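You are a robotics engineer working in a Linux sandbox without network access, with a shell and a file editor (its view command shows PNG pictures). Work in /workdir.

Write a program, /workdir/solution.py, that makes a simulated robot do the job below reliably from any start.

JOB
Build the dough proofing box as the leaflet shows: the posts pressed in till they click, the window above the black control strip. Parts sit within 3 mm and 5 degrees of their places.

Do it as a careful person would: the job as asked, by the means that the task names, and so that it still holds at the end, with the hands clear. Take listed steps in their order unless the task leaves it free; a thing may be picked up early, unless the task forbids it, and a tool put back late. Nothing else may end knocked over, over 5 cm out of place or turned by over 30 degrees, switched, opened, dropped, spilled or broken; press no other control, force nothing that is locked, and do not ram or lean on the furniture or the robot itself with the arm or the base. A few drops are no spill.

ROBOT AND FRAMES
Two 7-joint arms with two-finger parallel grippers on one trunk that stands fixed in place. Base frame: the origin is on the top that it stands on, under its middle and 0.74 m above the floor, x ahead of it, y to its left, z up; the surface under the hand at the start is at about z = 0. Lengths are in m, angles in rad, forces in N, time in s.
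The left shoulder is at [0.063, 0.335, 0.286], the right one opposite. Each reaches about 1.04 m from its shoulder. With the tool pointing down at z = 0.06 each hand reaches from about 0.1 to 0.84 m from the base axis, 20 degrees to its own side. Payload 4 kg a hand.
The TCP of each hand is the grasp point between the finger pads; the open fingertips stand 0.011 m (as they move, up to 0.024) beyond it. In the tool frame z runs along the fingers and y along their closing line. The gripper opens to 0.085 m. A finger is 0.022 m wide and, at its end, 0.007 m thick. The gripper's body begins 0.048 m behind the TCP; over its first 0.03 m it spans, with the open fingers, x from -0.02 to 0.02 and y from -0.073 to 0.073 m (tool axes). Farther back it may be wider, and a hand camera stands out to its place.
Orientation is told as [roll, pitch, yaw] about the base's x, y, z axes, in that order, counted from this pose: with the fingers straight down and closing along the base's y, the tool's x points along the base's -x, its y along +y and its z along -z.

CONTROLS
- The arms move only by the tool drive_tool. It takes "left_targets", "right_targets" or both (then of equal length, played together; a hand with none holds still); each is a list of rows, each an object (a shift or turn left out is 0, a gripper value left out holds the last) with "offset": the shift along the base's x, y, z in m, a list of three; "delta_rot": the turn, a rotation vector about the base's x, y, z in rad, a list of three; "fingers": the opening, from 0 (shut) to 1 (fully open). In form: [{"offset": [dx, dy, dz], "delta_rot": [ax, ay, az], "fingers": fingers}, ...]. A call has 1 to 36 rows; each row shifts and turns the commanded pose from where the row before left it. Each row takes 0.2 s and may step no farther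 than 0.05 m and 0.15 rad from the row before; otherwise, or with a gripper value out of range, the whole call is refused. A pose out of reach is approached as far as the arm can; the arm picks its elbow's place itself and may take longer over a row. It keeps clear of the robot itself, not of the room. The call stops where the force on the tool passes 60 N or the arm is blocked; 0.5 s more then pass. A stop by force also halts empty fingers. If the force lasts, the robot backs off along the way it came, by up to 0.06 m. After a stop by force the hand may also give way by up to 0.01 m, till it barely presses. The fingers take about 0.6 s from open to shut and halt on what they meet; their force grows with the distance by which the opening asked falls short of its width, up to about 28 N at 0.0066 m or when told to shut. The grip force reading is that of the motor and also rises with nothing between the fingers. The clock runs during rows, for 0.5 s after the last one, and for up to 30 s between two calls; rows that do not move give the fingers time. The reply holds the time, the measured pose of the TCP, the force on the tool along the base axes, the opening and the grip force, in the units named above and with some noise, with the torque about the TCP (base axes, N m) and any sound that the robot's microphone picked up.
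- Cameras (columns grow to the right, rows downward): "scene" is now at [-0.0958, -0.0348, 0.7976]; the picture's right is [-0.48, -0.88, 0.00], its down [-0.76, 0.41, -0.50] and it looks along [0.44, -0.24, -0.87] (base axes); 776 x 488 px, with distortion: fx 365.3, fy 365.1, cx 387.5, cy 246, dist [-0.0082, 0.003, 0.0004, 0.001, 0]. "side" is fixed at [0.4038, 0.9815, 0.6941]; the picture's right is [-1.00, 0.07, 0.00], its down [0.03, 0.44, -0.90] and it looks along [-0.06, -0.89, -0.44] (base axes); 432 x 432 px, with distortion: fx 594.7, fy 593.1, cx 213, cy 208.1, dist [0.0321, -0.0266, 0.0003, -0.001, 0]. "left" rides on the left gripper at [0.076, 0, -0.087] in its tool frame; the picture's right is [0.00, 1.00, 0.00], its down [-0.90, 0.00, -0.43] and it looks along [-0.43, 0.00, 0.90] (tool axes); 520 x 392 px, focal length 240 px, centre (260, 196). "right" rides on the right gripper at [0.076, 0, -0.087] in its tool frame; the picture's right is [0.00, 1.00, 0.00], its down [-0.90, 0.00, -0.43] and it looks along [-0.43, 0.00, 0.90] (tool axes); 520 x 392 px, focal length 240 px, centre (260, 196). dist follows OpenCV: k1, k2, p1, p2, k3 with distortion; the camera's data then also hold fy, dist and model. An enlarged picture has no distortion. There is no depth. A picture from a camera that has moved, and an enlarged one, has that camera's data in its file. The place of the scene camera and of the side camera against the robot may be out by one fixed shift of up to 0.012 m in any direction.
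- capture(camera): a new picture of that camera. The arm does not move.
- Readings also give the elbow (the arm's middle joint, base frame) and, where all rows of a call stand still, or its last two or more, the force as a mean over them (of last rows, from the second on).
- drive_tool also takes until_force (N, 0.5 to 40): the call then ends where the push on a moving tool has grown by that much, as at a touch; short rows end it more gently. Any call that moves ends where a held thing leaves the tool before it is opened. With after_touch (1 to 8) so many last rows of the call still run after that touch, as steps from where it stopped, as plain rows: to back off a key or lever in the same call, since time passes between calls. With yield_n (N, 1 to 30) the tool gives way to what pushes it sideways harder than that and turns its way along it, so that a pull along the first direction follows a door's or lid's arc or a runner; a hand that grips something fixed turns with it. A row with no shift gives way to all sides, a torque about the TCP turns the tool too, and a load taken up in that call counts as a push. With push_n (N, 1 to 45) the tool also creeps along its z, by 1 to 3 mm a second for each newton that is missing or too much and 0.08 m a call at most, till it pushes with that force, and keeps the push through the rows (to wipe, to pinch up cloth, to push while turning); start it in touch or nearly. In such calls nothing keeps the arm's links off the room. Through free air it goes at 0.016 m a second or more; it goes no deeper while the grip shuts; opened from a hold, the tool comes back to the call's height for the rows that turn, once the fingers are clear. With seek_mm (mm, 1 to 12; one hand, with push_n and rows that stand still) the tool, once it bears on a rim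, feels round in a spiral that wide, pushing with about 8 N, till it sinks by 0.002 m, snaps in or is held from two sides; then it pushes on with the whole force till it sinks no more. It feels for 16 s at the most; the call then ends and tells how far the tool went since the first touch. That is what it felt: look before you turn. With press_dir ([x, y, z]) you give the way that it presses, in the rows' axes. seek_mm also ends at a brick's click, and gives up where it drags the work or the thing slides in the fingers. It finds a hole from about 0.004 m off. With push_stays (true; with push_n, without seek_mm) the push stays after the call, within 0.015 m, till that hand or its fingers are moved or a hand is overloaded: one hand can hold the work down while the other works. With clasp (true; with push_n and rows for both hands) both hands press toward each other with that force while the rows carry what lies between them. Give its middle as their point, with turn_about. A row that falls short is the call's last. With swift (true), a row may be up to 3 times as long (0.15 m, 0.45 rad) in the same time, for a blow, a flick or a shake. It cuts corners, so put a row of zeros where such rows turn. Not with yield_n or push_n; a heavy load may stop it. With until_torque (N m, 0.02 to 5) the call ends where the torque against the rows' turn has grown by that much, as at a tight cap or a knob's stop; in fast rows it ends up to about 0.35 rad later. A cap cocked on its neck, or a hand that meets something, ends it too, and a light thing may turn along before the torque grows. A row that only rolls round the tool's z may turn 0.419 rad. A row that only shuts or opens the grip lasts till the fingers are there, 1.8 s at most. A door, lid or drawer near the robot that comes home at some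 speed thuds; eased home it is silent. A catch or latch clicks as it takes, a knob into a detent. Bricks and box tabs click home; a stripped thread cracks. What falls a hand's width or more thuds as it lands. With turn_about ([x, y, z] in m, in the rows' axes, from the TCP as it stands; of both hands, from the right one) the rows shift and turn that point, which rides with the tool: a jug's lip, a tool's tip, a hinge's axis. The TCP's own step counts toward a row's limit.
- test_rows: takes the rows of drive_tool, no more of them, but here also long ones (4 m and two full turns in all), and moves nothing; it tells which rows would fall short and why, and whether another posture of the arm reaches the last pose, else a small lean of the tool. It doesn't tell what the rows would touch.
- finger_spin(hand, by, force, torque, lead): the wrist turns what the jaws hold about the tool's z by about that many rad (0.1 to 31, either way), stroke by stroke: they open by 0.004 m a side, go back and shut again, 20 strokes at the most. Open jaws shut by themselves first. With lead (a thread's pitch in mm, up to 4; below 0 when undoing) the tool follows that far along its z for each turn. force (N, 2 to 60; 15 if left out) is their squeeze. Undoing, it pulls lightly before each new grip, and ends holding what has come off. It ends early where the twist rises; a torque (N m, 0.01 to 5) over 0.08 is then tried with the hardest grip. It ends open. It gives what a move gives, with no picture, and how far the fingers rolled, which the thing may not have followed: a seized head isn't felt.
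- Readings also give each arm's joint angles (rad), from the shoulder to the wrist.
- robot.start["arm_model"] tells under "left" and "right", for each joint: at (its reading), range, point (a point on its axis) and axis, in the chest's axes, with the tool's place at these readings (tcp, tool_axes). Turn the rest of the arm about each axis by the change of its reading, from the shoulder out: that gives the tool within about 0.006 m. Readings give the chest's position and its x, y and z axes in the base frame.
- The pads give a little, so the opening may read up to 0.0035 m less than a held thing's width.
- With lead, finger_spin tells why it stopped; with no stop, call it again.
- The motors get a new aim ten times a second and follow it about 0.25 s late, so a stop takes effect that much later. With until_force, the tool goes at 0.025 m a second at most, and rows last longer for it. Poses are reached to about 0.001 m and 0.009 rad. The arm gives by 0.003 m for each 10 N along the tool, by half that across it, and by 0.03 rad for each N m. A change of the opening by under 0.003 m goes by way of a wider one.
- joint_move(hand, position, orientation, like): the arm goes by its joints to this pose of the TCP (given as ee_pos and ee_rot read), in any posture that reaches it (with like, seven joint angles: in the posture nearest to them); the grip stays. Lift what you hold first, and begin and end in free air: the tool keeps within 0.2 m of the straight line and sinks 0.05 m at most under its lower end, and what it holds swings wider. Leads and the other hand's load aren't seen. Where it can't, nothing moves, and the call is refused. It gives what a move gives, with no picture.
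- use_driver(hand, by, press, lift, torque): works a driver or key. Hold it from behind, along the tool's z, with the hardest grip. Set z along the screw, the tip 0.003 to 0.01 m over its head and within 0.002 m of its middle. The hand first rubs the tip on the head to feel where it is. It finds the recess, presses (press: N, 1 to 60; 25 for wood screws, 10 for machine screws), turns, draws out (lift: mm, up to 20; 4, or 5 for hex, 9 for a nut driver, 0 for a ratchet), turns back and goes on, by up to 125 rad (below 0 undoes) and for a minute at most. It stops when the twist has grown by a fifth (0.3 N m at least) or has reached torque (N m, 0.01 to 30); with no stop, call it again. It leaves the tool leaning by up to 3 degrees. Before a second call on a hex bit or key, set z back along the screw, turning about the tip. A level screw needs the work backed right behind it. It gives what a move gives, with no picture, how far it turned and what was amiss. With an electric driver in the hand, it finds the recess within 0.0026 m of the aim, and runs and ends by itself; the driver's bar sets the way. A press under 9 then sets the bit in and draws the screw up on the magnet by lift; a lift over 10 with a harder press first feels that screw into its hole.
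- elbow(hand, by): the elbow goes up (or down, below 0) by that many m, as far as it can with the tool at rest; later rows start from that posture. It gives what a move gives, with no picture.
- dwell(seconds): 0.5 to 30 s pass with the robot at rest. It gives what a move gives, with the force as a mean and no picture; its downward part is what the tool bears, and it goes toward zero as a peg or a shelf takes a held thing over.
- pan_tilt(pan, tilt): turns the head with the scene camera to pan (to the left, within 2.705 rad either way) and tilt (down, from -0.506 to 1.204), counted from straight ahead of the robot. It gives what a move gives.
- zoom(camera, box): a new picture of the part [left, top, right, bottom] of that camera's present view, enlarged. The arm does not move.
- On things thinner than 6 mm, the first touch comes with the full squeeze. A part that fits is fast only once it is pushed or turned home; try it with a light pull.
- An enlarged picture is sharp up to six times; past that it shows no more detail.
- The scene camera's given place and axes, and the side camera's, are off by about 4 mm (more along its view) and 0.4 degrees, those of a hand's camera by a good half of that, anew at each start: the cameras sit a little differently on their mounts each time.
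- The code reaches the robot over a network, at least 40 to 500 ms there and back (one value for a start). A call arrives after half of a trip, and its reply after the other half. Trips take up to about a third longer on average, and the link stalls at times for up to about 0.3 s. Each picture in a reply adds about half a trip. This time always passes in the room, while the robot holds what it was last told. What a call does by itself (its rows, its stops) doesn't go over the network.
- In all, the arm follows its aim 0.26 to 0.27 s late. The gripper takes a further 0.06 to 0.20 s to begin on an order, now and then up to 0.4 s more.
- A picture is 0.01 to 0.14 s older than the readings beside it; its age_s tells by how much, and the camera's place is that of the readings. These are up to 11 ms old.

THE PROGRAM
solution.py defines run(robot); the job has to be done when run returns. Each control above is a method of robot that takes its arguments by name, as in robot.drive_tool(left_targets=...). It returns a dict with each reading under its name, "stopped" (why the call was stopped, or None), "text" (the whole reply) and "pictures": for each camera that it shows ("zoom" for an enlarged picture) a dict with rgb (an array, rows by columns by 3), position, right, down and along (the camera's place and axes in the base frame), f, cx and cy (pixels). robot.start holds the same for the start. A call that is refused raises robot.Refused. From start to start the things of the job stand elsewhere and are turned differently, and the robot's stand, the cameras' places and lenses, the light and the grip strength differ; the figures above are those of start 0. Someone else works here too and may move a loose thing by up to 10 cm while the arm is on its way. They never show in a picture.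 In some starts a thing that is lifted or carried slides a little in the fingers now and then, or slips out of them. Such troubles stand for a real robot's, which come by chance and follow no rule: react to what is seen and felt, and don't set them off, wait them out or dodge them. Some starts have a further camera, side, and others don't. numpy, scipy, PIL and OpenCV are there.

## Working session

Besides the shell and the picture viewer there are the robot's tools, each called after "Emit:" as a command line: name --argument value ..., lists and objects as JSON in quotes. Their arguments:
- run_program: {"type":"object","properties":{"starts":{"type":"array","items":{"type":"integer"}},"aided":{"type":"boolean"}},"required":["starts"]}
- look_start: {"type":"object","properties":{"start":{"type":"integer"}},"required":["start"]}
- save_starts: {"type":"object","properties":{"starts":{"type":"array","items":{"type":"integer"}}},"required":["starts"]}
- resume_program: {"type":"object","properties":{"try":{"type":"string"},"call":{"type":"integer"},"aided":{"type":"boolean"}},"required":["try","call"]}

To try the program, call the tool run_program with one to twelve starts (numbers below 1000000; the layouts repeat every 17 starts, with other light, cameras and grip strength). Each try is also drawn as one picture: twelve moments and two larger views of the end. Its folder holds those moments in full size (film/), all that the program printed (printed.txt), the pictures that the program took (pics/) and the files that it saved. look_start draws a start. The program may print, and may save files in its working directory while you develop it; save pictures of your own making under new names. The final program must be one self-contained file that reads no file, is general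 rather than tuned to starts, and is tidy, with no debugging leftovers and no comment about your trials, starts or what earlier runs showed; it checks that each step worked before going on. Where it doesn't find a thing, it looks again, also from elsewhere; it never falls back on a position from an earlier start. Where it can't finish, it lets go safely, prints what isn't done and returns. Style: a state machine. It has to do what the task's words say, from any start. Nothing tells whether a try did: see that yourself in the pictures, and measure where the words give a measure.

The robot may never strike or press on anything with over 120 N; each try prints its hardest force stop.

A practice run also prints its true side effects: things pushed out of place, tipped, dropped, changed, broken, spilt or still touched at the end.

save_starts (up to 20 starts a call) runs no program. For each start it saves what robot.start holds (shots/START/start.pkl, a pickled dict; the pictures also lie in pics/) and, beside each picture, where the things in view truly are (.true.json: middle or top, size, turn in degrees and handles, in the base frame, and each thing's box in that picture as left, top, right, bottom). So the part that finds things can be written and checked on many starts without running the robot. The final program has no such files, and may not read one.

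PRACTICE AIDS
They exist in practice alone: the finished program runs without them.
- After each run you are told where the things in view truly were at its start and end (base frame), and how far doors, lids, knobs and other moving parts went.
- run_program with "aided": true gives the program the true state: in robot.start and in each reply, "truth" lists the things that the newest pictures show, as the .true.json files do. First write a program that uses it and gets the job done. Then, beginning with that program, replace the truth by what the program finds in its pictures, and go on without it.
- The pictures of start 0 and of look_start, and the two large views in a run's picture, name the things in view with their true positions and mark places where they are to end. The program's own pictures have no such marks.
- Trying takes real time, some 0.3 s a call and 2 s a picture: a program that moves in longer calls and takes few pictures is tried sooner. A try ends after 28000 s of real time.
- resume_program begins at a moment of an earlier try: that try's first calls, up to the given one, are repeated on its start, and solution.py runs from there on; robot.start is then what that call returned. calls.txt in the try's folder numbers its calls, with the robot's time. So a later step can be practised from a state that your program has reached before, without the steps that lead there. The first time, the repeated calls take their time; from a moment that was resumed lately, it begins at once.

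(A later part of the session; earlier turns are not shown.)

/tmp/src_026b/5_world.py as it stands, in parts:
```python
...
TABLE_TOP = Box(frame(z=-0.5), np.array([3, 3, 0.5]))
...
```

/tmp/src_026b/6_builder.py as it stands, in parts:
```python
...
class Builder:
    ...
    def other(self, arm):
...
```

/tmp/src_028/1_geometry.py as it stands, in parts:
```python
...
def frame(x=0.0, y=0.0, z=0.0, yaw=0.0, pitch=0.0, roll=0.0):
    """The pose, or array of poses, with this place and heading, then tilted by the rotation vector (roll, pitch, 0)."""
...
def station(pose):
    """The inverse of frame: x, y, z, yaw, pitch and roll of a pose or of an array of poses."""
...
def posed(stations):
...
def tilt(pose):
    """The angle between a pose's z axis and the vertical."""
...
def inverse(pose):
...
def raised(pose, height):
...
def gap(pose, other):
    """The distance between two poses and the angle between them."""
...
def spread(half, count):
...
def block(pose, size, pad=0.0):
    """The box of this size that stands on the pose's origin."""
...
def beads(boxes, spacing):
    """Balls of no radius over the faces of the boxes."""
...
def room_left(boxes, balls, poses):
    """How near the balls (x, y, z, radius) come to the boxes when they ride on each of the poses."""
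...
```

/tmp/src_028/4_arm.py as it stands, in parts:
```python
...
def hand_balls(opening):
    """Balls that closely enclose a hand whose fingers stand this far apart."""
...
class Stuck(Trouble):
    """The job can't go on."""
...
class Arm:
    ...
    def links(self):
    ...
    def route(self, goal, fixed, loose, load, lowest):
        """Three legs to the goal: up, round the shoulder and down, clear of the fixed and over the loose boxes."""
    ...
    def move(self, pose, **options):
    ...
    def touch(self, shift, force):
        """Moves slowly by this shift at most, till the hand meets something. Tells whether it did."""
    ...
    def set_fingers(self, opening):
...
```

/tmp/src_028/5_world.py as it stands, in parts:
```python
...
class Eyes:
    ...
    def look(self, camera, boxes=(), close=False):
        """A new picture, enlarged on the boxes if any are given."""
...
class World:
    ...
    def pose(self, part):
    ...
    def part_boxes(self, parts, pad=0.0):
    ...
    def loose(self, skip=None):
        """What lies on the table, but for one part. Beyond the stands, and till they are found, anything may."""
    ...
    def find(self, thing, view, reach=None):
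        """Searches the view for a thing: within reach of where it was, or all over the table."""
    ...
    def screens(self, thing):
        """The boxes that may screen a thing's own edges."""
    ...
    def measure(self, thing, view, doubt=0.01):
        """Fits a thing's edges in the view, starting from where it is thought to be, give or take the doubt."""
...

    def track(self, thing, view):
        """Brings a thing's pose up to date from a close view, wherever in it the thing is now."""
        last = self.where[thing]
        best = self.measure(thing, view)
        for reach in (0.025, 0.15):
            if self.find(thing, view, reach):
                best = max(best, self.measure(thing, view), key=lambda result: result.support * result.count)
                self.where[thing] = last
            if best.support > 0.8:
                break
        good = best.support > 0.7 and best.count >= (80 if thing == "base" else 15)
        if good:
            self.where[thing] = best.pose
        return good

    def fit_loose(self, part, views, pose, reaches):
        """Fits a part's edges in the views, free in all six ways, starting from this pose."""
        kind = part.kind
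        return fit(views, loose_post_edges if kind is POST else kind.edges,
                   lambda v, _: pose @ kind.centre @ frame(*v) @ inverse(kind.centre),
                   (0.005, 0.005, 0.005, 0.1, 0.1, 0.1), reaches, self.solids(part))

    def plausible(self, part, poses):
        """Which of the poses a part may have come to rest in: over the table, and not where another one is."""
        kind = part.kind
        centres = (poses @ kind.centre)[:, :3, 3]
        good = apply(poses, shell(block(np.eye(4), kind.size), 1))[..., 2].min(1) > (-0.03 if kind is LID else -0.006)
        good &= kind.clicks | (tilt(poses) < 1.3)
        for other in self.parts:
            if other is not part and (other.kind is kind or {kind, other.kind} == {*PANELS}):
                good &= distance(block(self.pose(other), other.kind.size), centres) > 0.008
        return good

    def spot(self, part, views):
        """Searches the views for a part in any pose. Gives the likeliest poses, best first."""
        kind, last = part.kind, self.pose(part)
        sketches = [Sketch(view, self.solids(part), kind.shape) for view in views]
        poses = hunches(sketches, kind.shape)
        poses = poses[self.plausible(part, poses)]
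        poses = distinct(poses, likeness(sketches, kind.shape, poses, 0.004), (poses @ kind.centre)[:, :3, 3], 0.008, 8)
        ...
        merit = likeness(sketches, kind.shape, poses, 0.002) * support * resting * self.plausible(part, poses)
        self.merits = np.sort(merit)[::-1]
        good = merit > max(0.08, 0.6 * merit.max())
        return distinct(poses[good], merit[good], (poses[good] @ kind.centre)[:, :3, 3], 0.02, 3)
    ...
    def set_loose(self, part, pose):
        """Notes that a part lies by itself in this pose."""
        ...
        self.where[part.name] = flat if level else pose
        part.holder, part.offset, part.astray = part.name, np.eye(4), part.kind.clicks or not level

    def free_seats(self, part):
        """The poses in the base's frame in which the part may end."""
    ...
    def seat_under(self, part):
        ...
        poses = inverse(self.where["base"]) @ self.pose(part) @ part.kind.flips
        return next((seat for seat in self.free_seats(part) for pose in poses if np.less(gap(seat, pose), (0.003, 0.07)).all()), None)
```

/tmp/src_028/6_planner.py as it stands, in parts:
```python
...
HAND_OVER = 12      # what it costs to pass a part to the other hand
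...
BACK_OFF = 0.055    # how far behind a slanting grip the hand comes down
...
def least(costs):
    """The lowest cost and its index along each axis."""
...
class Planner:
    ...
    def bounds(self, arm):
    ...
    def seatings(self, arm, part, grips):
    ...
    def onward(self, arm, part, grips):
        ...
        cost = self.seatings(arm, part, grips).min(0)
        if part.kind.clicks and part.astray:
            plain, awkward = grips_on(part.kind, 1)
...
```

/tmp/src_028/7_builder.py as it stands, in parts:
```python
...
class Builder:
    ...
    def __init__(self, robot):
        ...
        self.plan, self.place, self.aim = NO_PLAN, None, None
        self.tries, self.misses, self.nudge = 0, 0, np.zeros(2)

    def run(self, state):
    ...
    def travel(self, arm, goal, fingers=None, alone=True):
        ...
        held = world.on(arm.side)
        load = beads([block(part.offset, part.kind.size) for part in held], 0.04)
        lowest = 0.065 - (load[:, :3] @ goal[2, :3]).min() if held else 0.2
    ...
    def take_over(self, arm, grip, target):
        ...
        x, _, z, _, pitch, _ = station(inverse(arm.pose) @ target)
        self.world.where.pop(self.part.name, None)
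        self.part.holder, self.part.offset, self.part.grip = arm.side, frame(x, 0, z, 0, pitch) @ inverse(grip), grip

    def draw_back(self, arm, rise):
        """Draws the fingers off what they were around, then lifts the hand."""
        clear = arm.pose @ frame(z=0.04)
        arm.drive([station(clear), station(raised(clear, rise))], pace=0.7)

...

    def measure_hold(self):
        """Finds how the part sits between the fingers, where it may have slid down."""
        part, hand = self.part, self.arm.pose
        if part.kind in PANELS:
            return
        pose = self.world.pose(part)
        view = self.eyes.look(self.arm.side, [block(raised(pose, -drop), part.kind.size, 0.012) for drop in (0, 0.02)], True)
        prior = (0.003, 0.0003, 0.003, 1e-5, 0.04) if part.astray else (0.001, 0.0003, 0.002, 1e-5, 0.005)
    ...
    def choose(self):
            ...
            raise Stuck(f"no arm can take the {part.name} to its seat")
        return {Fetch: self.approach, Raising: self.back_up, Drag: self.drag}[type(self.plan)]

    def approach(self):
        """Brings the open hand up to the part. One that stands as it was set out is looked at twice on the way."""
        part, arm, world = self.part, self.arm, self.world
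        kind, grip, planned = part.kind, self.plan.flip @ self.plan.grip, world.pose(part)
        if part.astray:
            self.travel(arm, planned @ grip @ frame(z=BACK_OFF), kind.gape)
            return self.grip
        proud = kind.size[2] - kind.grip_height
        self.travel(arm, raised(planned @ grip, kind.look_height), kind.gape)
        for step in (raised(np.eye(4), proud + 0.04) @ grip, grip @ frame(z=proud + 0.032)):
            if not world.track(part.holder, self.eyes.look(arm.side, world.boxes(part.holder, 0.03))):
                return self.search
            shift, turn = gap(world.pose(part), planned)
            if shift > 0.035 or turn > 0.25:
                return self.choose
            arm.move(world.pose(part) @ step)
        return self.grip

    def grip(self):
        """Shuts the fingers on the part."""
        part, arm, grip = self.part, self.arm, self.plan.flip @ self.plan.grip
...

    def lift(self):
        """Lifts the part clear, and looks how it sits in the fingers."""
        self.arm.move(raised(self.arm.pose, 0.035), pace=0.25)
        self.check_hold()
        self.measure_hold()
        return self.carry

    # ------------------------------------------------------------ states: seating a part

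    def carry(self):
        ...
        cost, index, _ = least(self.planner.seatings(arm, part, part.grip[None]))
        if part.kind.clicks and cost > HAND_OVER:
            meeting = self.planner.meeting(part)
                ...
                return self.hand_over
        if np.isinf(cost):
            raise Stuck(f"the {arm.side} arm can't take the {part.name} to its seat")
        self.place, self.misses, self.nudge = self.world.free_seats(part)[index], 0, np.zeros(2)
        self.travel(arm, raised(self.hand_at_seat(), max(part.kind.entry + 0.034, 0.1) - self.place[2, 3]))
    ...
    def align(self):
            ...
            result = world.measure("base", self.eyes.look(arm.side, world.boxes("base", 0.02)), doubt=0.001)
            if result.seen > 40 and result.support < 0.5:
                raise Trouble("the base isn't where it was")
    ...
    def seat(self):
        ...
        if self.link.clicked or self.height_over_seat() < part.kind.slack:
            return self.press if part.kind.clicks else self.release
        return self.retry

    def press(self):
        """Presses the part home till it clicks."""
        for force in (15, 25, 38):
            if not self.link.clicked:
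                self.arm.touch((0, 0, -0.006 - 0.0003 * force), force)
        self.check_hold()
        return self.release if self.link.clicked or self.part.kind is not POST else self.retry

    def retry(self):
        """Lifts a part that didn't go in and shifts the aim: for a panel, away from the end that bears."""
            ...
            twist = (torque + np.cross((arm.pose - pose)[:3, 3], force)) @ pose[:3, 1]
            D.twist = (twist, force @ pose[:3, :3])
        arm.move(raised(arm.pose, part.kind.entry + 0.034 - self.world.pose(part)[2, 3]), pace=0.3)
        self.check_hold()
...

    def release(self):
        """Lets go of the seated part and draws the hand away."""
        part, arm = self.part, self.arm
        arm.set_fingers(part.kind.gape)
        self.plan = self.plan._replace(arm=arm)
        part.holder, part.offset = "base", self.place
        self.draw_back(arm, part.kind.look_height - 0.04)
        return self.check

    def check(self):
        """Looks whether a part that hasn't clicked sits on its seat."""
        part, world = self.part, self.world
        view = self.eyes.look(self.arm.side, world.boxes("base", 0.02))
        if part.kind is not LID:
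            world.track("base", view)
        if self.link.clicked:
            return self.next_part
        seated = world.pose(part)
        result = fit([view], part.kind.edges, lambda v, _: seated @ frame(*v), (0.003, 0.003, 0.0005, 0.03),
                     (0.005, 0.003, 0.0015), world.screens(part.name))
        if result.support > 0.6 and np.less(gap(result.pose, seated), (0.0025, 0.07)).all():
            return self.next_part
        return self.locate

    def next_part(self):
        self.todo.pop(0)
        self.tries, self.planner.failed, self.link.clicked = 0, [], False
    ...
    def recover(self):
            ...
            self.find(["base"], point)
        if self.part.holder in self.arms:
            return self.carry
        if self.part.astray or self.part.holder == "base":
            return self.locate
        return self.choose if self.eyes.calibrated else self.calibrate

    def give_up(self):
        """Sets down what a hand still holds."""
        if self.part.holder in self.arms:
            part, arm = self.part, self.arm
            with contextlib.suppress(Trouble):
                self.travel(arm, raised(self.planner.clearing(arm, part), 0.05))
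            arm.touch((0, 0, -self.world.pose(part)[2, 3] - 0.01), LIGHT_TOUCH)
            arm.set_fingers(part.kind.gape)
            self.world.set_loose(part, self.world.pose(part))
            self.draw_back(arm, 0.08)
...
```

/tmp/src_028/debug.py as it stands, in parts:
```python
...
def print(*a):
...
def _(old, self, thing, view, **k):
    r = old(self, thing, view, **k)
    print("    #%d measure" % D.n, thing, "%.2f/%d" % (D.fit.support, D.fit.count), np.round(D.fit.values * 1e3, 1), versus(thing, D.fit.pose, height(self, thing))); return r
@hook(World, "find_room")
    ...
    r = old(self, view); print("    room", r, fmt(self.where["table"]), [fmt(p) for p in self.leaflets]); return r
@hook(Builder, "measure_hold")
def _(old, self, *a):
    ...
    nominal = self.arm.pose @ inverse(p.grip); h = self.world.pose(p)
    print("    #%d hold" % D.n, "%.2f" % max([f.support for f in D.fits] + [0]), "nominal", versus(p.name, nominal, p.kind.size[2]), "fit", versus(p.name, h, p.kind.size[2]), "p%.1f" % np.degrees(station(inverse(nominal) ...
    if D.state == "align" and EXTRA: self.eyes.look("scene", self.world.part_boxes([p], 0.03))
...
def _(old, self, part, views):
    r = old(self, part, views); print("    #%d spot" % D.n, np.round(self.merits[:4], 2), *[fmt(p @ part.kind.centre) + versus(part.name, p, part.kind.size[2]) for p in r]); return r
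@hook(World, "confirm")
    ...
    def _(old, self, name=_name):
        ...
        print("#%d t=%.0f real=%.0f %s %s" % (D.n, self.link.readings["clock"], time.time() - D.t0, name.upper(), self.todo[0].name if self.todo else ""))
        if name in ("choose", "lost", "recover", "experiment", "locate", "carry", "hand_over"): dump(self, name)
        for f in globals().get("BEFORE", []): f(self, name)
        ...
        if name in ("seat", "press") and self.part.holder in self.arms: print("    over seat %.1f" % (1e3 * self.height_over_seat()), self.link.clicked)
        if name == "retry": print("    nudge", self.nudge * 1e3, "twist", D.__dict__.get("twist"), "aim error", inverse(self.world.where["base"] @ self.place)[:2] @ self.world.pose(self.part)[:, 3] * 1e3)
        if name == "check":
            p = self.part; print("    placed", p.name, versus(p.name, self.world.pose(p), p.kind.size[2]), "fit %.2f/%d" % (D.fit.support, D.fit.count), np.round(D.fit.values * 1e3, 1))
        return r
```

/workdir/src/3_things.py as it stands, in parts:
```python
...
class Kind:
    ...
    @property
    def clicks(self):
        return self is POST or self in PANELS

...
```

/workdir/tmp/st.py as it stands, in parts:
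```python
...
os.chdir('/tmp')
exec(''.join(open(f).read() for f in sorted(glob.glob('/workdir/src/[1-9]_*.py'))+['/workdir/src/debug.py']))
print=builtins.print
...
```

```bash
cd /workdir && grep -n "clicks" src/[1-9]*.py | cut -c1-150 && python3 - <<'E'
exec(open('tmp/ed.py').read())
ed('3_things.py','''    def clicks(self):
''','''    def slender(self):
        """Whether it may fall over, and may be passed from hand to hand."""
''')
ed('5_world.py',
'good &= kind.clicks |','good &= kind.slender |',
'np.eye(4), part.kind.clicks or not level','np.eye(4), part.kind.slender or not level',
'''        self.merits = np.sort(merit)[::-1]
''','',
'''        return next((seat for seat in self.free_seats(part) for pose in poses if np.less(gap(seat, pose), (0.003, 0.07)).all()), None)''',
'''        poses[:, 2, 3] = np.maximum(poses[:, 2, 3], part.seats[0][2, 3])
        seats = [seat for seat in self.free_seats(part) for pose in poses if np.less(gap(seat, pose), (0.003, 0.07)).all()]
        return seats[0] if seats else None
''')
fn('5_world.py','track','''
    def track(self, thing, view):
        """Brings a thing's pose up to date from a close view, wherever in it the thing is now."""
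        last = self.where[thing]
        fits = [self.measure(thing, view)]
        for reach in (0.025, 0.15):
            if self.find(thing, view, reach):
                fits.append(self.measure(thing, view))
                self.where[thing] = last
            sound = [result for result in fits
                     if result.support > 0.7 and result.weakest > 0.3 and result.count >= (80 if thing == "base" else 15)]
            if any(result.support > 0.8 for result in sound):
                break
        if sound:
            self.where[thing] = max(sound, key=lambda result: result.support * result.count).pose
        return bool(sound)

    def track_held(self, part, view):
        """Brings up to date how a part sits in the fingers. Tells whether the view shows it there at all."""
        hand, last = self.arms[part.holder].pose, self.pose(part)
        spin = 0.05 if part.kind is LID else 0.005

        def best(starts, prior, reaches):
            fits = [fit([view], part.kind.edges, lambda v, _: start @ frame(*v) @ part.offset, prior, reaches) for start in starts]
            return max(fits, key=lambda result: result.count / (result.seen + 20) + result.weakest / 4 - 6 * gap(result.pose, last)[0])

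        slid = best(frame(z=-np.arange(-0.004, 0.03, 0.004)) @ hand,
                    (0.003, 0.0003, 0.003, spin, 0.04, 0.005) if part.astray else (0.001, 0.0003, 0.002, spin, 0.005, 0.005),
                    (0.003, 0.0015, 0.0008))
        if slid.support > 0.62 and slid.weakest > 0.25:
            part.offset = inverse(hand) @ slid.pose
            return True
        askew = best(hand @ np.concatenate([frame(spread(0.06, 13)), frame(pitch=spread(1, 21))]),
                     (0.005, 0.001, 0.005, 2 * spin, 0.1, 0.02), (0.008, 0.004, 0.0015, 0.0008))
        if askew.support > 0.7 and askew.weakest > 0.5 and askew.count > slid.count:
            part.offset, part.grip = inverse(hand) @ askew.pose, inverse(askew.pose) @ hand
            return True
        return slid.weakest > 0.2
''')
ed('6_planner.py','if part.kind.clicks and part.astray','if part.kind.slender and part.astray')
fn('6_planner.py','take','''+
    def way_up(self, arm, part):
        """The shift that lifts a gripped part, and takes it off a wall or a column that it lies close beside."""
        sideways = 0.04 * frame(yaw=np.arange(8) * np.pi / 4)[:, :3, 0]
        shifts = np.vstack([np.zeros(3), sideways]) + [0, 0, 0.035]
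        room = room_left(self.bounds(arm), beads(solid(part.kind, self.world.pose(part)), 0.02), frame(*shifts.T))
        in_stand = part.kind.slender and not part.astray
        return shifts[0 if in_stand or room[0] > 0.015 else np.argmax(room)]
''')
fn('7_builder.py','measure_hold','''
    def measure_hold(self):
        """Looks how the part sits in the fingers, and tells whether it is seen there. A panel shows only its edge."""
        part = self.part
        boxes = [block(raised(self.world.pose(part), -drop), part.kind.size, 0.012) for drop in (0, 0.02)]
        return part.kind in PANELS or self.world.track_held(part, self.eyes.look(self.arm.side, boxes, close=True))
''')
fn('7_builder.py','approach','''
    def approach(self):
        """Brings the open hand up to the part. One that stands as it was set out has to be seen there twice."""
        part, arm, world = self.part, self.arm, self.world
        kind, grip = part.kind, self.plan.flip @ self.plan.grip
        if part.astray:
            self.travel(arm, world.pose(part) @ grip @ frame(z=BACK_OFF), kind.gape)
            return self.grip
        proud = kind.size[2] - kind.grip_height
        self.travel(arm, raised(world.pose(part) @ grip, kind.look_height), kind.gape)
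        for step, leeway, unseen in ((raised(grip, proud + 0.04), 0.035, self.search),
                                     (grip @ frame(z=proud + 0.032), 0.008, self.choose)):
            expected = world.pose(part)
            if not world.track(part.holder, self.eyes.look(arm.side, world.boxes(part.holder, 0.03))):
                return unseen
            if np.greater(gap(world.pose(part), expected), (leeway, 7 * leeway)).any():
                return self.choose
            arm.move(world.pose(part) @ step)
        return self.grip
''')
fn('7_builder.py','lift','''
    def lift(self):
        """Lifts the part clear. One that can't be made out in the fingers is put back, the first few times."""
        part, arm = self.part, self.arm
        arm.move(frame(*self.planner.way_up(arm, part)) @ arm.pose, pace=0.25)
        self.check_hold()
        return self.carry if self.measure_hold() or part.kind.slender or self.tries > 3 else self.let_go
''')
fn('7_builder.py','press','''
    def press(self):
        """Presses a post home till it clicks."""
        for force in (15, 25, 38):
            if not self.link.clicked:
                self.arm.touch((0, 0, -0.006 - 0.0003 * force), force)
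        self.check_hold()
        return self.release if self.link.clicked else self.retry
''')
fn('7_builder.py','release','''
    def release(self):
        """Lets go of the seated part."""
        part, arm = self.part, self.arm
        arm.set_fingers(part.kind.gape)
        self.plan = self.plan._replace(arm=arm)
        part.holder, part.offset = "base", self.place
        return self.tamp if part.kind in PANELS else self.check

    def tamp(self):
        """Presses the shut fingers on a panel's top, to push it home and to feel that it stands at its height."""
        part, arm = self.part, self.arm
        arm.move(raised(arm.pose, 0.042), pace=0.5)
        arm.set_fingers(0)
        arm.touch((0, 0, -0.036), FIRM_TOUCH)
        self.home = abs(room_left(self.world.part_boxes([part]), hand_balls(0), arm.pose)) < 0.002
        return self.check
''')
fn('7_builder.py','check','''
    def check(self):
        """Draws the hand away and looks at the base, and at the part unless that was heard or felt to be home."""
        part, world = self.part, self.world
        self.draw_back(self.arm, part.kind.look_height - 0.04, part.kind.gape)
        view = self.eyes.look(self.arm.side, world.boxes("base", 0.02))
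        if part.kind is not LID:
            world.track("base", view)
        if part.kind.slender:
            return self.next_part if self.home else self.locate
        seated = world.pose(part)
        result = fit([view], part.kind.edges, lambda v, _: seated @ frame(*v), (0.003, 0.003, 0.0005, 0.03),
                     (0.005, 0.003), world.screens(part.name))
        if result.support > 0.65 and result.weakest > 0.3 and np.less(gap(result.pose, seated), (0.0025, 0.07)).all():
            return self.next_part
        return self.locate
''')
fn('7_builder.py','give_up','''
    def give_up(self):
        """Sets down what a hand still holds."""
        if self.part.holder in self.arms:
            with contextlib.suppress(Trouble):
                self.set_down()
            self.let_go()
        return self.finish
''')
fn('7_builder.py','hand_over','''+
    def set_down(self):
        """Takes the held part to a clear place on the table."""
        self.travel(self.arm, raised(self.planner.clearing(self.arm, self.part), 0.05))
        return self.let_go

    def let_go(self):
        """Lowers the held part till it rests on something, and leaves it there."""
        part, arm = self.part, self.arm
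        arm.touch((0, 0, -self.world.pose(part)[2, 3] - 0.01), FIRM_TOUCH)
        arm.set_fingers(part.kind.gape)
        self.world.set_loose(part, self.world.pose(part))
        self.draw_back(arm, 0.08)
        return self.locate
''')
ed('7_builder.py',
'''        self.tries, self.misses, self.nudge = 0, 0, np.zeros(2)
''','''        self.tries = 0          # with this part
        self.setbacks = 0       # with this hold on it
        self.misses = 0         # at this seat
        self.nudge = np.zeros(2)
        self.home = False       # it was heard or felt to be on its seat
''',
'''        self.world.where.pop(self.part.name, None)
''','''        self.world.where.pop(self.part.name, None)
        self.setbacks = 0
''',
'''    def draw_back(self, arm, rise):''','''    def draw_back(self, arm, rise, fingers=None):''',
'''station(raised(clear, rise))], pace=0.7)''','''station(raised(clear, rise))], pace=0.7, fingers=fingers)''',
'if part.kind.clicks and cost > HAND_OVER','if part.kind.slender and cost > HAND_OVER',
'''        if np.isinf(cost):
            raise Stuck(f"the {arm.side} arm can't take the {part.name} to its seat")
''','''        if np.isinf(cost):
            return self.set_down
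''',
'if result.seen > 40 and result.support < 0.5:','if result.seen > 40 and result.support < 0.5 and not self.setbacks:',
'return self.press if part.kind.clicks else self.release','return self.press if part.kind is POST else self.release',
'''            D.twist = (twist, force @ pose[:3, :3])
''','',
'''        part.holder, part.offset = "base", self.place
''','''        part.holder, part.offset, self.home = "base", self.place, self.link.clicked
''',
'''        if self.part.holder in self.arms:
            return self.carry
''','''        if self.part.holder in self.arms:
            self.setbacks += 1
            return self.set_down if self.setbacks > 1 and self.part.kind not in PANELS else self.carry
''',
'load = beads([block(part.offset, part.kind.size) for part in held], 0.04)','load = beads([block(part.offset, part.kind.size) for part in held], 0.03) + [0, 0, 0, 0.01]',
)
ed('debug.py','np.round(self.merits[:4], 2), ','','"twist", D.__dict__.get("twist"), ','',
'''        if name == "check":
''','''        if name == "tamp": print("    tamp", self.home, "%.1f" % (1e3 * room_left(self.world.part_boxes([self.part]), hand_balls(0), self.arm.pose)))
        if name == "check":
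''',
'''"%.2f" % max([f.support for f in D.fits] + [0]), ''','''"%.2f" % max([f.support for f in D.fits] + [0]), "" if len(D.fits) < 12 else "WIDE", "" if r else "UNSEEN", ''',
'''"%.2f/%d" % (D.fit.support, D.fit.count), np.round(D.fit.values * 1e3, 1), versus(thing''','''"%.2f/%d w%.2f" % (D.fit.support, D.fit.count, D.fit.weakest), np.round(D.fit.values * 1e3, 1), versus(thing''')
E
cat > tmp/e5.py <<'E'
exec(open('/workdir/tmp/lib.py').read())
for f in ['028_start35:376','028_start35:399','028_start56:078','028_start56:192','028_start47:425','028_start43:332','028_start46:245','028_start54:096']:
    s=load(f); p=s.part; p.grip=inverse(p.offset); t=time.time(); r=s.w.track_held(p,s.v); q=s.w.pose(p)
    print(f,r,versus(s.T,p.name,q,p.kind.size[2]),'tilt %.0f'%np.degrees(tilt(q)),'%.1fs'%(time.time()-t))
s=load('028_start56:071'); print(s.w.track('rack',s.v),versus(s.T,'rack',s.w.where['rack'],0.03))
R=[]
for f in sorted(glob.glob('/workdir/runs/02[78]*/v*_check_*.pkl')+glob.glob('/workdir/runs/02[78]*/v*_recover_*.pkl')):
    s=load(f)
    if s.part.kind is LID and 'check' in f: continue
    r=s.w.measure('base',s.v); R.append((round(float(r.weakest),2),round(float(r.support),2),int(r.count),f.split('start')[1][:14]))
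print(len(R),sorted(R)[:12])
E
python3 tmp/e5.py
```

```text
src/3_things.py:279:    def clicks(self):
src/5_world.py:207:        good &= kind.clicks | (tilt(poses) < 1.3)
src/5_world.py:249:        part.holder, part.offset, part.astray = part.name, np.eye(4), part.kind.clicks or not level
src/6_planner.py:155:        if part.kind.clicks and part.astray:
src/7_builder.py:271:        if part.kind.clicks and cost > HAND_OVER:
src/7_builder.py:315:            return self.press if part.kind.clicks else self.release
src/7_builder.py:319:        """Presses the part home till it clicks."""
028_start35:376 True  T-E(-0.5 0.4 -0.5 y0.6 tilt7) tilt 7 3.7s
028_start35:399 False  T-E(-5.2 3.8 8.5 y15.0 tilt57) tilt 2 4.5s
028_start56:078 True  T-E(7.0 -0.5 0.3 y-0.4 tilt0) tilt 0 3.3s
028_start56:192 True  T-E(2.1 -0.4 1.4 y0.3 tilt12) tilt 12 3.9s
028_start47:425 True  T-E(-0.8 0.1 -1.1 y-0.0 tilt0) tilt 0 0.3s
028_start43:332 True  T-E(-1.1 1.2 -1.1 y-0.1 tilt3) tilt 3 3.6s
028_start46:245 True  T-E(-2.3 0.0 -0.4 y0.6 tilt6) tilt 6 3.1s
028_start54:096 True  T-E(-0.7 0.3 -1.1 y-0.2 tilt13) tilt 12 0.6s
False  T-E(51.5 7.0 0.0 y-2.5 tilt0)
140 [(0.05, 0.16, 36, '35/v395_lid_re'), (0.12, 0.15, 31, '35/v438_lid_re'), (0.5, 0.88, 192, '38/v332_window'), (0.59, 0.88, 184, '45/v329_window'), (0.62, 0.9, 193, '55/v356_window'), (0.64, 0.88, 197, '35/v387_lid_re'), (0.67, 0.89, 197, '35/v380_lid_re'), (0.69, 0.92, 184, '36/v326_window'), (0.72, 0.89, 375, '46/v539_backpa'), (0.76, 0.86, 194, '35/v359_window'), (0.76, 0.92, 216, '44/v144_post2_'), (0.76, 0.92, 231, '55/v172_post3_')]
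```

```bash
cd /workdir && python3 - <<'E'
exec(open('tmp/ed.py').read())
ed('7_builder.py','def draw_back(self, arm, rise, fingers=None):','def draw_back(self, arm, rise):','pace=0.7, fingers=fingers)','pace=0.7)','part.kind.look_height - 0.04, part.kind.gape)','part.kind.look_height - 0.04)')
ed('5_world.py','''            return max(fits, key=lambda result: result.count / (result.seen + 20) + result.weakest / 4 - 6 * gap(result.pose, last)[0])
''','''            return max(fits, key=lambda result: result.count / (result.seen + 20) + result.weakest / 4
                       - 0.02 * gap(result.pose, last)[0] / prior[0])
''')
E
python3 tmp/e5.py | head -8; cat > tmp/e6.py <<'E'
exec(open('/workdir/tmp/st.py').read())
R=[]
for f in sorted(glob.glob('/workdir/runs/028*/s*_carry.pk')):
    b,_=undump(open(f,'rb').read(),None); w=b.world; part,arm=b.part,b.arm
    cost,index,_=least(b.planner.seatings(arm,part,part.grip[None]))
    if np.isinf(cost): continue
    b.place=w.free_seats(part)[index]; b.nudge=np.zeros(2)
    goal=raised(b.hand_at_seat(),max(part.kind.entry+0.034,0.1)-b.place[2,3])
    load=beads([block(part.offset,part.kind.size)],0.03)+[0,0,0,0.01]
    fixed=w.room()+arm.links()[:1]+b.planner.at_rest[arm.other.side]; loose=w.loose()+[TABLE_TOP]
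    try:
        legs=arm.route(station(goal),fixed,loose,load,0.065-(load[:,:3]@goal[2,:3]).min())
        P=posed(np.vstack(legs[:2])); R.append((round(room_left(fixed+loose,load,P).min()*1e3+10),round(P[:,2,3].max(),2),part.name,f.split('start')[1][:7]))
    except Trouble as e: R.append((-99,0,part.name,f.split('start')[1][:7]))
print(len(R),[tuple(map(str,r)) for r in sorted(R)[:10]])
b=state('028_start35:376'); b.part.offset=inverse(b.arm.pose)@raised(b.world.pose(b.part),-0.035); print(b.planner.way_up(b.arm,b.part), b.world.pose(b.part)[:3,3])
E
python3 tmp/e6.py | tr -d "'"
```

```text
028_start35:376 True  T-E(-0.5 0.4 -0.5 y0.6 tilt7) tilt 7 3.6s
028_start35:399 False  T-E(-5.2 3.8 8.5 y15.0 tilt57) tilt 2 3.9s
028_start56:078 True  T-E(7.0 -0.5 0.3 y-0.4 tilt0) tilt 0 2.2s
028_start56:192 True  T-E(2.1 -0.4 1.4 y0.3 tilt12) tilt 12 3.5s
028_start47:425 True  T-E(-0.8 0.1 -1.1 y-0.0 tilt0) tilt 0 0.2s
028_start43:332 True  T-E(-1.1 1.2 -1.1 y-0.1 tilt3) tilt 3 2.5s
028_start46:245 True  T-E(-2.3 0.0 -0.4 y0.6 tilt6) tilt 6 2.1s
028_start54:096 True  T-E(-0.7 0.3 -1.1 y-0.2 tilt13) tilt 12 0.4s
146 [(-99, 0, lid, 35/s376), (25, 0.29, window, 55/s311), (29, 0.29, side panel 2, 45/s279), (29, 0.29, window, 38/s313), (30, 0.22, post 4, 44/s187), (32, 0.2, rack, 46/s358), (32, 0.28, post 4, 45/s189), (34, 0.24, post 1, 54/s147), (34, 0.28, post 2, 54/s172), (35, 0.22, post 1, 38/s106)]
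[0.04  0.    0.035] [ 0.2085 -0.3837  0.0006]
```

```bash
cd /workdir && ./build.sh
```

```text
2420 solution.py
```

Emit:
run_program --starts '[35,56,46,57,58,59,60,61]' --aided true

```text
start 35: the program ran to its end; ended at 722 s after 394 calls; force stops 0; side effects: none; picture: runs/029_start35/film.png
truly, at the start (base frame, m): proofer base middle [0.314, -0.047, 0.02], turned 127.0 degrees; water pan middle [0.312, -0.541, 0.008], turned -102.0 degrees; slatted rack middle [0.553, -0.348, 0.015], turned -136.0 degrees; proofer lid middle [0.27, -0.321, 0.019], turned 7.0 degrees; clear window panel middle [0.205, 0.246, 0.065], turned -90.0 degrees; short side panel middle [0.247, 0.246, 0.065], turned -90.0 degrees; short side panel middle [0.289, 0.245, 0.065], turned -90.0 degrees; long back panel middle [0.331, 0.245, 0.065], turned -90.0 degrees; corner post middle [0.428, 0.319, 0.076], turned -75.0 degrees; corner post middle [0.442, 0.266, 0.076], turned -75.0 degrees; corner post middle [0.457, 0.213, 0.076], turned -75.0 degrees; corner post middle [0.471, 0.16, 0.076], turned -75.0 degrees; post stand middle [0.449, 0.24, 0.013], turned -75.0 degrees; leaflet middle [0.644, -0.008, 0.133], turned -92.0 degrees; panel stand middle [0.268, 0.246, 0.015], turned -90.0 degrees; crank knob middle [0.469, 0.45, 0.021], turned 90.0 degrees
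truly, at the end (base frame, m): proofer base middle [0.314, -0.047, 0.02], turned 127.0 degrees; water pan middle [0.313, -0.048, 0.042], turned -53.0 degrees; slatted rack middle [0.313, -0.048, 0.049], turned -53.0 degrees; proofer lid middle [0.314, -0.046, 0.16], turned 127.0 degrees; clear window panel middle [0.37, -0.006, 0.091], turned -53.0 degrees; short side panel middle [0.256, 0.029, 0.091], turned -143.0 degrees; short side panel middle [0.37, -0.123, 0.091], turned -143.0 degrees; long back panel middle [0.257, -0.089, 0.091], turned -53.0 degrees; corner post middle [0.201, -0.013, 0.082], turned -53.0 degrees; corner post middle [0.314, -0.165, 0.082], turned -53.0 degrees; corner post middle [0.313, 0.071, 0.082], turned -53.0 degrees; corner post middle [0.427, -0.081, 0.082], turned -143.0 degrees; cone burr middle [0.269, 0.63, 0.012], turned -90.0 degrees; grind spacer middle [0.269, 0.705, 0.005], turned -90.0 degrees; ring burr middle [0.279, 0.54, 0.01], turned -90.0 degrees; bearing bush middle [0.359, 0.685, 0.016], turned -90.0 degrees
Trouble: the rack has left the fingers
The proofing box is built.

start 56: the program ran to its end; ended at 612 s after 348 calls; force stops 0; side effects: none; picture: runs/029_start56/film.png
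truly, at the start (base frame, m): proofer base middle [0.358, -0.016, 0.02], turned -118.0 degrees; water pan middle [0.37, -0.514, 0.008], turned -78.0 degrees; slatted rack middle [0.617, -0.328, 0.015], turned -155.0 degrees; proofer lid middle [0.334, -0.316, 0.019], turned 16.0 degrees; clear window panel middle [0.287, 0.286, 0.065], turned -90.0 degrees; short side panel middle [0.329, 0.285, 0.065], turned -90.0 degrees; short side panel middle [0.371, 0.285, 0.065], turned -90.0 degrees; long back panel middle [0.413, 0.285, 0.065], turned -90.0 degrees; corner post middle [0.491, 0.389, 0.076], turned -94.0 degrees; corner post middle [0.487, 0.334, 0.076], turned -94.0 degrees; corner post middle [0.483, 0.279, 0.076], turned -94.0 degrees; corner post middle [0.479, 0.225, 0.076], turned -94.0 degrees; leaflet middle [0.642, -0.012, 0.133], turned -90.0 degrees; panel stand middle [0.35, 0.285, 0.015], turned -90.0 degrees; post stand middle [0.485, 0.307, 0.013], turned -94.0 degrees; crank knob middle [0.469, 0.45, 0.021], turned 90.0 degrees
truly, at the end (base frame, m): proofer base middle [0.358, -0.016, 0.02], turned -118.0 degrees; water pan middle [0.357, -0.017, 0.042], turned -118.0 degrees; slatted rack middle [0.359, -0.015, 0.049], turned 62.0 degrees; proofer lid middle [0.359, -0.015, 0.16], turned 62.0 degrees; clear window panel middle [0.297, 0.017, 0.091], turned -118.0 degrees; short side panel middle [0.313, -0.1, 0.091], turned -28.0 degrees; short side panel middle [0.403, 0.068, 0.091], turned -28.0 degrees; long back panel middle [0.421, -0.048, 0.091], turned -118.0 degrees; corner post middle [0.252, -0.067, 0.082], turned 152.0 degrees; corner post middle [0.376, -0.133, 0.082], turned 152.0 degrees; corner post middle [0.34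, 0.101, 0.082], turned -28.0 degrees; corner post middle [0.464, 0.036, 0.082], turned -28.0 degrees; cone burr middle [0.269, 0.63, 0.012], turned -90.0 degrees; grind spacer middle [0.269, 0.705, 0.005], turned -90.0 degrees; ring burr middle [0.279, 0.54, 0.01], turned -90.0 degrees; bearing bush middle [0.359, 0.685, 0.016], turned -90.0 degrees
The proofing box is built.

start 46: the program ran to its end; ended at 787 s after 373 calls; force stops 0; side effects: none; picture: runs/029_start46/film.png
truly, at the start (base frame, m): proofer base middle [0.231, -0.518, 0.02], turned 141.0 degrees; water pan middle [0.312, -1.044, 0.008], turned -88.0 degrees; slatted rack middle [0.557, -0.856, 0.015], turned -78.0 degrees; proofer lid middle [0.24, -0.823, 0.019], turned -161.0 degrees; clear window panel middle [0.21, -0.216, 0.065], turned -107.0 degrees; short side panel middle [0.25, -0.228, 0.065], turned -107.0 degrees; short side panel middle [0.29, -0.241, 0.065], turned -107.0 degrees; long back panel middle [0.331, -0.253, 0.065], turned -107.0 degrees; corner post middle [0.46, -0.198, 0.076], turned -89.0 degrees; corner post middle [0.461, -0.253, 0.076], turned -89.0 degrees; corner post middle [0.462, -0.308, 0.076], turned -89.0 degrees; corner post middle [0.463, -0.363, 0.076], turned -89.0 degrees; spindle middle [0.479, 0.045, 0.085], turned -90.0 degrees; crank knob middle [0.469, -0.05, 0.021], turned 90.0 degrees; leaflet middle [0.631, -0.532, 0.133], turned -94.0 degrees; spindle stand middle [0.479, 0.045, 0.013], turned 90.0 degrees
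truly, at the end (base frame, m): proofer base middle [0.231, -0.518, 0.02], turned 141.0 degrees; slatted rack middle [0.231, -0.518, 0.049], turned 141.0 degrees; proofer lid middle [0.231, -0.518, 0.16], turned 141.0 degrees; clear window panel middle [0.276, -0.464, 0.091], turned 141.0 degrees; short side panel middle [0.158, -0.459, 0.091], turned 51.0 degrees; short side panel middle [0.306, -0.578, 0.091], turned 51.0 degrees; long back panel middle [0.188, -0.573, 0.091], turned 141.0 degrees; corner post middle [0.201, -0.404, 0.082], turned 142.0 degrees; corner post middle [0.114, -0.513, 0.082], turned 141.0 degrees; corner post middle [0.262, -0.632, 0.082], turned 142.0 degrees; corner post middle [0.349, -0.522, 0.082], turned -38.0 degrees
The proofing box is built.

start 57: the program ran to its end; ended at 659 s after 364 calls; force stops 0; side effects: none; picture: runs/029_start57/film.png
truly, at the start (base frame, m): proofer base middle [0.233, 0.0, 0.02], turned 180.0 degrees; water pan middle [0.271, -0.477, 0.008], turned -63.0 degrees; slatted rack middle [0.441, -0.384, 0.015], turned 85.0 degrees; proofer lid middle [0.253, -0.29, 0.019], turned -92.0 degrees; clear window panel middle [0.199, 0.279, 0.065], turned -51.0 degrees; short side panel middle [0.232, 0.305, 0.065], turned -51.0 degrees; short side panel middle [0.265, 0.332, 0.065], turned -51.0 degrees; long back panel middle [0.297, 0.358, 0.065], turned -51.0 degrees; corner post middle [0.431, 0.371, 0.076], turned -92.0 degrees; corner post middle [0.429, 0.316, 0.076], turned -92.0 degrees; corner post middle [0.427, 0.261, 0.076], turned -92.0 degrees; corner post middle [0.424, 0.206, 0.076], turned -92.0 degrees; leaflet middle [0.593, -0.045, 0.133], turned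 -90.0 degrees; post stand middle [0.428, 0.288, 0.013], turned -92.0 degrees; crank knob middle [0.419, 0.5, 0.021], turned 90.0 degrees; panel stand middle [0.248, 0.318, 0.015], turned -51.0 degrees
truly, at the end (base frame, m): proofer base middle [0.234, 0.001, 0.02], turned -180.0 degrees; water pan middle [0.233, 0.0, 0.042], turned 0.0 degrees; slatted rack middle [0.234, 0.001, 0.049], turned 180.0 degrees; proofer lid middle [0.233, 0.0, 0.16], turned 0.0 degrees; clear window panel middle [0.233, 0.071, 0.091], turned 0.0 degrees; short side panel middle [0.138, 0.001, 0.091], turned -90.0 degrees; short side panel middle [0.328, 0.002, 0.091], turned -90.0 degrees; long back panel middle [0.233, -0.069, 0.091], turned 0.0 degrees; corner post middle [0.139, -0.069, 0.082], turned -180.0 degrees; corner post middle [0.138, 0.071, 0.082], turned 180.0 degrees; corner post middle [0.329, -0.069, 0.082], turned -90.0 degrees; corner post middle [0.328, 0.071, 0.082], turned -90.0 degrees; cone burr middle [0.219, 0.68, 0.012], turned -90.0 degrees; ring burr middle [0.229, 0.59, 0.01], turned -90.0 degrees; feed worm middle [0.229, 0.51, 0.016], turned -90.0 degrees; bearing bush middle [0.309, 0.735, 0.016], turned -90.0 degrees
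The proofing box is built.

start 58: the program ran to its end; ended at 764 s after 361 calls; force stops 0; side effects: none; picture: runs/029_start58/film.png
truly, at the start (base frame, m): proofer base middle [0.241, 0.046, 0.02], turned -27.0 degrees; water pan middle [0.272, -0.383, 0.008], turned 11.0 degrees; slatted rack middle [0.573, -0.339, 0.015], turned 168.0 degrees; proofer lid middle [0.248, -0.224, 0.019], turned 172.0 degrees; clear window panel middle [0.237, 0.337, 0.065], turned -121.0 degrees; short side panel middle [0.273, 0.315, 0.065], turned -121.0 degrees; short side panel middle [0.309, 0.294, 0.065], turned -121.0 degrees; long back panel middle [0.345, 0.272, 0.065], turned -121.0 degrees; corner post middle [0.519, 0.424, 0.076], turned -89.0 degrees; corner post middle [0.519, 0.369, 0.076], turned -89.0 degrees; corner post middle [0.52, 0.314, 0.076], turned -89.0 degrees; corner post middle [0.521, 0.259, 0.076], turned -89.0 degrees; spindle middle [0.479, 0.595, 0.085], turned -90.0 degrees; crank knob middle [0.469, 0.5, 0.021], turned 90.0 degrees; spindle cap middle [0.369, 0.52, 0.009], turned 90.0 degrees; post stand middle [0.52, 0.341, 0.013], turned -89.0 degrees
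truly, at the end (base frame, m): proofer base middle [0.24, 0.046, 0.02], turned -27.0 degrees; water pan middle [0.24, 0.047, 0.042], turned 153.0 degrees; slatted rack middle [0.24, 0.047, 0.049], turned -27.0 degrees; proofer lid middle [0.241, 0.045, 0.16], turned 153.0 degrees; clear window panel middle [0.208, -0.016, 0.091], turned -27.0 degrees; short side panel middle [0.325, 0.002, 0.091], turned -117.0 degrees; short side panel middle [0.155, 0.088, 0.091], turned 63.0 degrees; long back panel middle [0.272, 0.108, 0.091], turned 153.0 degrees; corner post middle [0.124, 0.026, 0.082], turned 153.0 degrees; corner post middle [0.187, 0.151, 0.082], turned 153.0 degrees; corner post middle [0.294, -0.059, 0.082], turned 153.0 degrees; corner post middle [0.357, 0.066, 0.082], turned 154.0 degrees; cone burr middle [0.269, 0.68, 0.012], turned -90.0 degrees; ring burr middle [0.279, 0.59, 0.01], turned -90.0 degrees; feed worm middle [0.279, 0.51, 0.016], turned -90.0 degrees; bearing bush middle [0.359, 0.735, 0.016], turned -90.0 degrees
The proofing box is built.

start 59: the program ran to its end; ended at 784 s after 416 calls; force stops 0; side effects: none; picture: runs/029_start59/film.png
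truly, at the start (base frame, m): proofer base middle [0.222, -0.029, 0.02], turned -8.0 degrees; water pan middle [0.305, -0.565, 0.008], turned -7.0 degrees; slatted rack middle [0.561, -0.342, 0.015], turned 146.0 degrees; proofer lid middle [0.272, -0.334, 0.019], turned -168.0 degrees; clear window panel middle [0.213, 0.288, 0.065], turned -123.0 degrees; short side panel middle [0.248, 0.264, 0.065], turned -123.0 degrees; short side panel middle [0.283, 0.241, 0.065], turned -123.0 degrees; long back panel middle [0.318, 0.218, 0.065], turned -123.0 degrees; corner post middle [0.451, 0.305, 0.076], turned -95.0 degrees; corner post middle [0.445, 0.25, 0.076], turned -95.0 degrees; corner post middle [0.44, 0.195, 0.076], turned -95.0 degrees; corner post middle [0.435, 0.141, 0.076], turned -95.0 degrees; post stand middle [0.443, 0.223, 0.013], turned -95.0 degrees; crank knob middle [0.469, 0.45, 0.021], turned 90.0 degrees; leaflet middle [0.627, 0.019, 0.133], turned -90.0 degrees; spindle middle [0.479, 0.545, 0.085], turned -90.0 degrees
truly, at the end (base frame, m): proofer base middle [0.222, -0.029, 0.02], turned -8.0 degrees; water pan middle [0.221, -0.03, 0.042], turned -8.0 degrees; slatted rack middle [0.222, -0.029, 0.049], turned 172.0 degrees; proofer lid middle [0.222, -0.031, 0.16], turned 172.0 degrees; clear window panel middle [0.212, -0.099, 0.091], turned 172.0 degrees; short side panel middle [0.128, -0.017, 0.091], turned -98.0 degrees; short side panel middle [0.316, -0.044, 0.091], turned -98.0 degrees; long back panel middle [0.231, 0.04, 0.091], turned 172.0 degrees; corner post middle [0.118, -0.085, 0.082], turned 82.0 degrees; corner post middle [0.137, 0.053, 0.082], turned -8.0 degrees; corner post middle [0.306, -0.112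, 0.082], turned -98.0 degrees; corner post middle [0.326, 0.027, 0.082], turned -98.0 degrees; cone burr middle [0.269, 0.63, 0.012], turned -90.0 degrees; grind spacer middle [0.269, 0.705, 0.005], turned -90.0 degrees; ring burr middle [0.279, 0.54, 0.01], turned -90.0 degrees; bearing bush middle [0.359, 0.685, 0.016], turned -90.0 degrees
Trouble: the back panel has left the fingers
The proofing box is built.

start 60: the program ran to its end; ended at 639 s after 340 calls; force stops 0; side effects: none; picture: runs/029_start60/film.png
truly, at the start (base frame, m): proofer base middle [0.382, -0.241, 0.02], turned -88.0 degrees; water pan middle [0.411, -0.71, 0.008], turned -6.0 degrees; slatted rack middle [0.491, -0.558, 0.015], turned 2.0 degrees; proofer lid middle [0.218, -0.542, 0.019], turned 1.0 degrees; clear window panel middle [0.245, 0.082, 0.065], turned -89.0 degrees; short side panel middle [0.287, 0.082, 0.065], turned -89.0 degrees; short side panel middle [0.329, 0.083, 0.065], turned -89.0 degrees; long back panel middle [0.371, 0.083, 0.065], turned -89.0 degrees; corner post middle [0.475, 0.186, 0.076], turned -93.0 degrees; corner post middle [0.472, 0.131, 0.076], turned -93.0 degrees; corner post middle [0.468, 0.076, 0.076], turned -93.0 degrees; corner post middle [0.465, 0.021, 0.076], turned -93.0 degrees; leaflet middle [0.631, -0.203, 0.133], turned -90.0 degrees; post stand middle [0.47, 0.103, 0.013], turned -93.0 degrees; panel stand middle [0.308, 0.082, 0.015], turned -89.0 degrees; crank knob middle [0.469, 0.25, 0.021], turned 90.0 degrees
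truly, at the end (base frame, m): proofer base middle [0.382, -0.241, 0.02], turned -88.0 degrees; water pan middle [0.381, -0.242, 0.042], turned 92.0 degrees; slatted rack middle [0.383, -0.241, 0.049], turned 92.0 degrees; proofer lid middle [0.382, -0.242, 0.16], turned 92.0 degrees; clear window panel middle [0.311, -0.244, 0.091], turned -88.0 degrees; short side panel middle [0.378, -0.146, 0.091], turned -178.0 degrees; short side panel middle [0.384, -0.336, 0.091], turned -178.0 degrees; long back panel middle [0.452, -0.239, 0.091], turned -88.0 degrees; corner post middle [0.309, -0.148, 0.082], turned -178.0 degrees; corner post middle [0.449, -0.144, 0.082], turned -178.0 degrees; corner post middle [0.315, -0.338, 0.082], turned -178.0 degrees; corner post middle [0.455, -0.334, 0.082], turned -178.0 degrees; mill foot middle [0.349, 0.68, 0.075], turned -90.0 degrees; grind spacer middle [0.269, 0.505, 0.005], turned -90.0 degrees; cone burr middle [0.269, 0.43, 0.012], turned -90.0 degrees; bearing bush middle [0.359, 0.485, 0.016], turned -90.0 degrees
The proofing box is built.

start 61: the program ran to its end; ended at 642 s after 354 calls; force stops 0; side effects: none; picture: runs/029_start61/film.png
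truly, at the start (base frame, m): proofer base middle [0.341, -0.348, 0.02], turned 16.0 degrees; water pan middle [0.336, -0.829, 0.008], turned 162.0 degrees; slatted rack middle [0.567, -0.703, 0.015], turned -1.0 degrees; proofer lid middle [0.162, -0.643, 0.019], turned 158.0 degrees; clear window panel middle [0.179, -0.062, 0.065], turned -103.0 degrees; short side panel middle [0.219, -0.071, 0.065], turned -103.0 degrees; short side panel middle [0.26, -0.081, 0.065], turned -103.0 degrees; long back panel middle [0.301, -0.09, 0.065], turned -103.0 degrees; corner post middle [0.412, 0.029, 0.076], turned -74.0 degrees; corner post middle [0.427, -0.024, 0.076], turned -74.0 degrees; corner post middle [0.442, -0.077, 0.076], turned -74.0 degrees; corner post middle [0.457, -0.13, 0.076], turned -74.0 degrees; leaflet middle [0.612, -0.216, 0.133], turned -89.0 degrees; post stand middle [0.434, -0.051, 0.013], turned -74.0 degrees; crank knob middle [0.469, 0.15, 0.021], turned 90.0 degrees; spindle middle [0.479, 0.245, 0.085], turned -90.0 degrees
truly, at the end (base frame, m): proofer base middle [0.341, -0.348, 0.02], turned 16.0 degrees; water pan middle [0.34, -0.349, 0.042], turned -164.0 degrees; slatted rack middle [0.341, -0.348, 0.049], turned 15.0 degrees; proofer lid middle [0.341, -0.349, 0.16], turned -165.0 degrees; clear window panel middle [0.359, -0.416, 0.091], turned -164.0 degrees; short side panel middle [0.249, -0.374, 0.091], turned 106.0 degrees; short side panel middle [0.432, -0.322, 0.091], turned 106.0 degrees; long back panel middle [0.322, -0.281, 0.091], turned -164.0 degrees; corner post middle [0.23, -0.306, 0.082], turned -75.0 degrees; corner post middle [0.268, -0.441, 0.082], turned -165.0 degrees; corner post middle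 [0.451, -0.39, 0.082], turned -164.0 degrees; corner post middle [0.413, -0.255, 0.082], turned -164.0 degrees; mill foot middle [0.349, 0.58, 0.075], turned -90.0 degrees
The proofing box is built.
```

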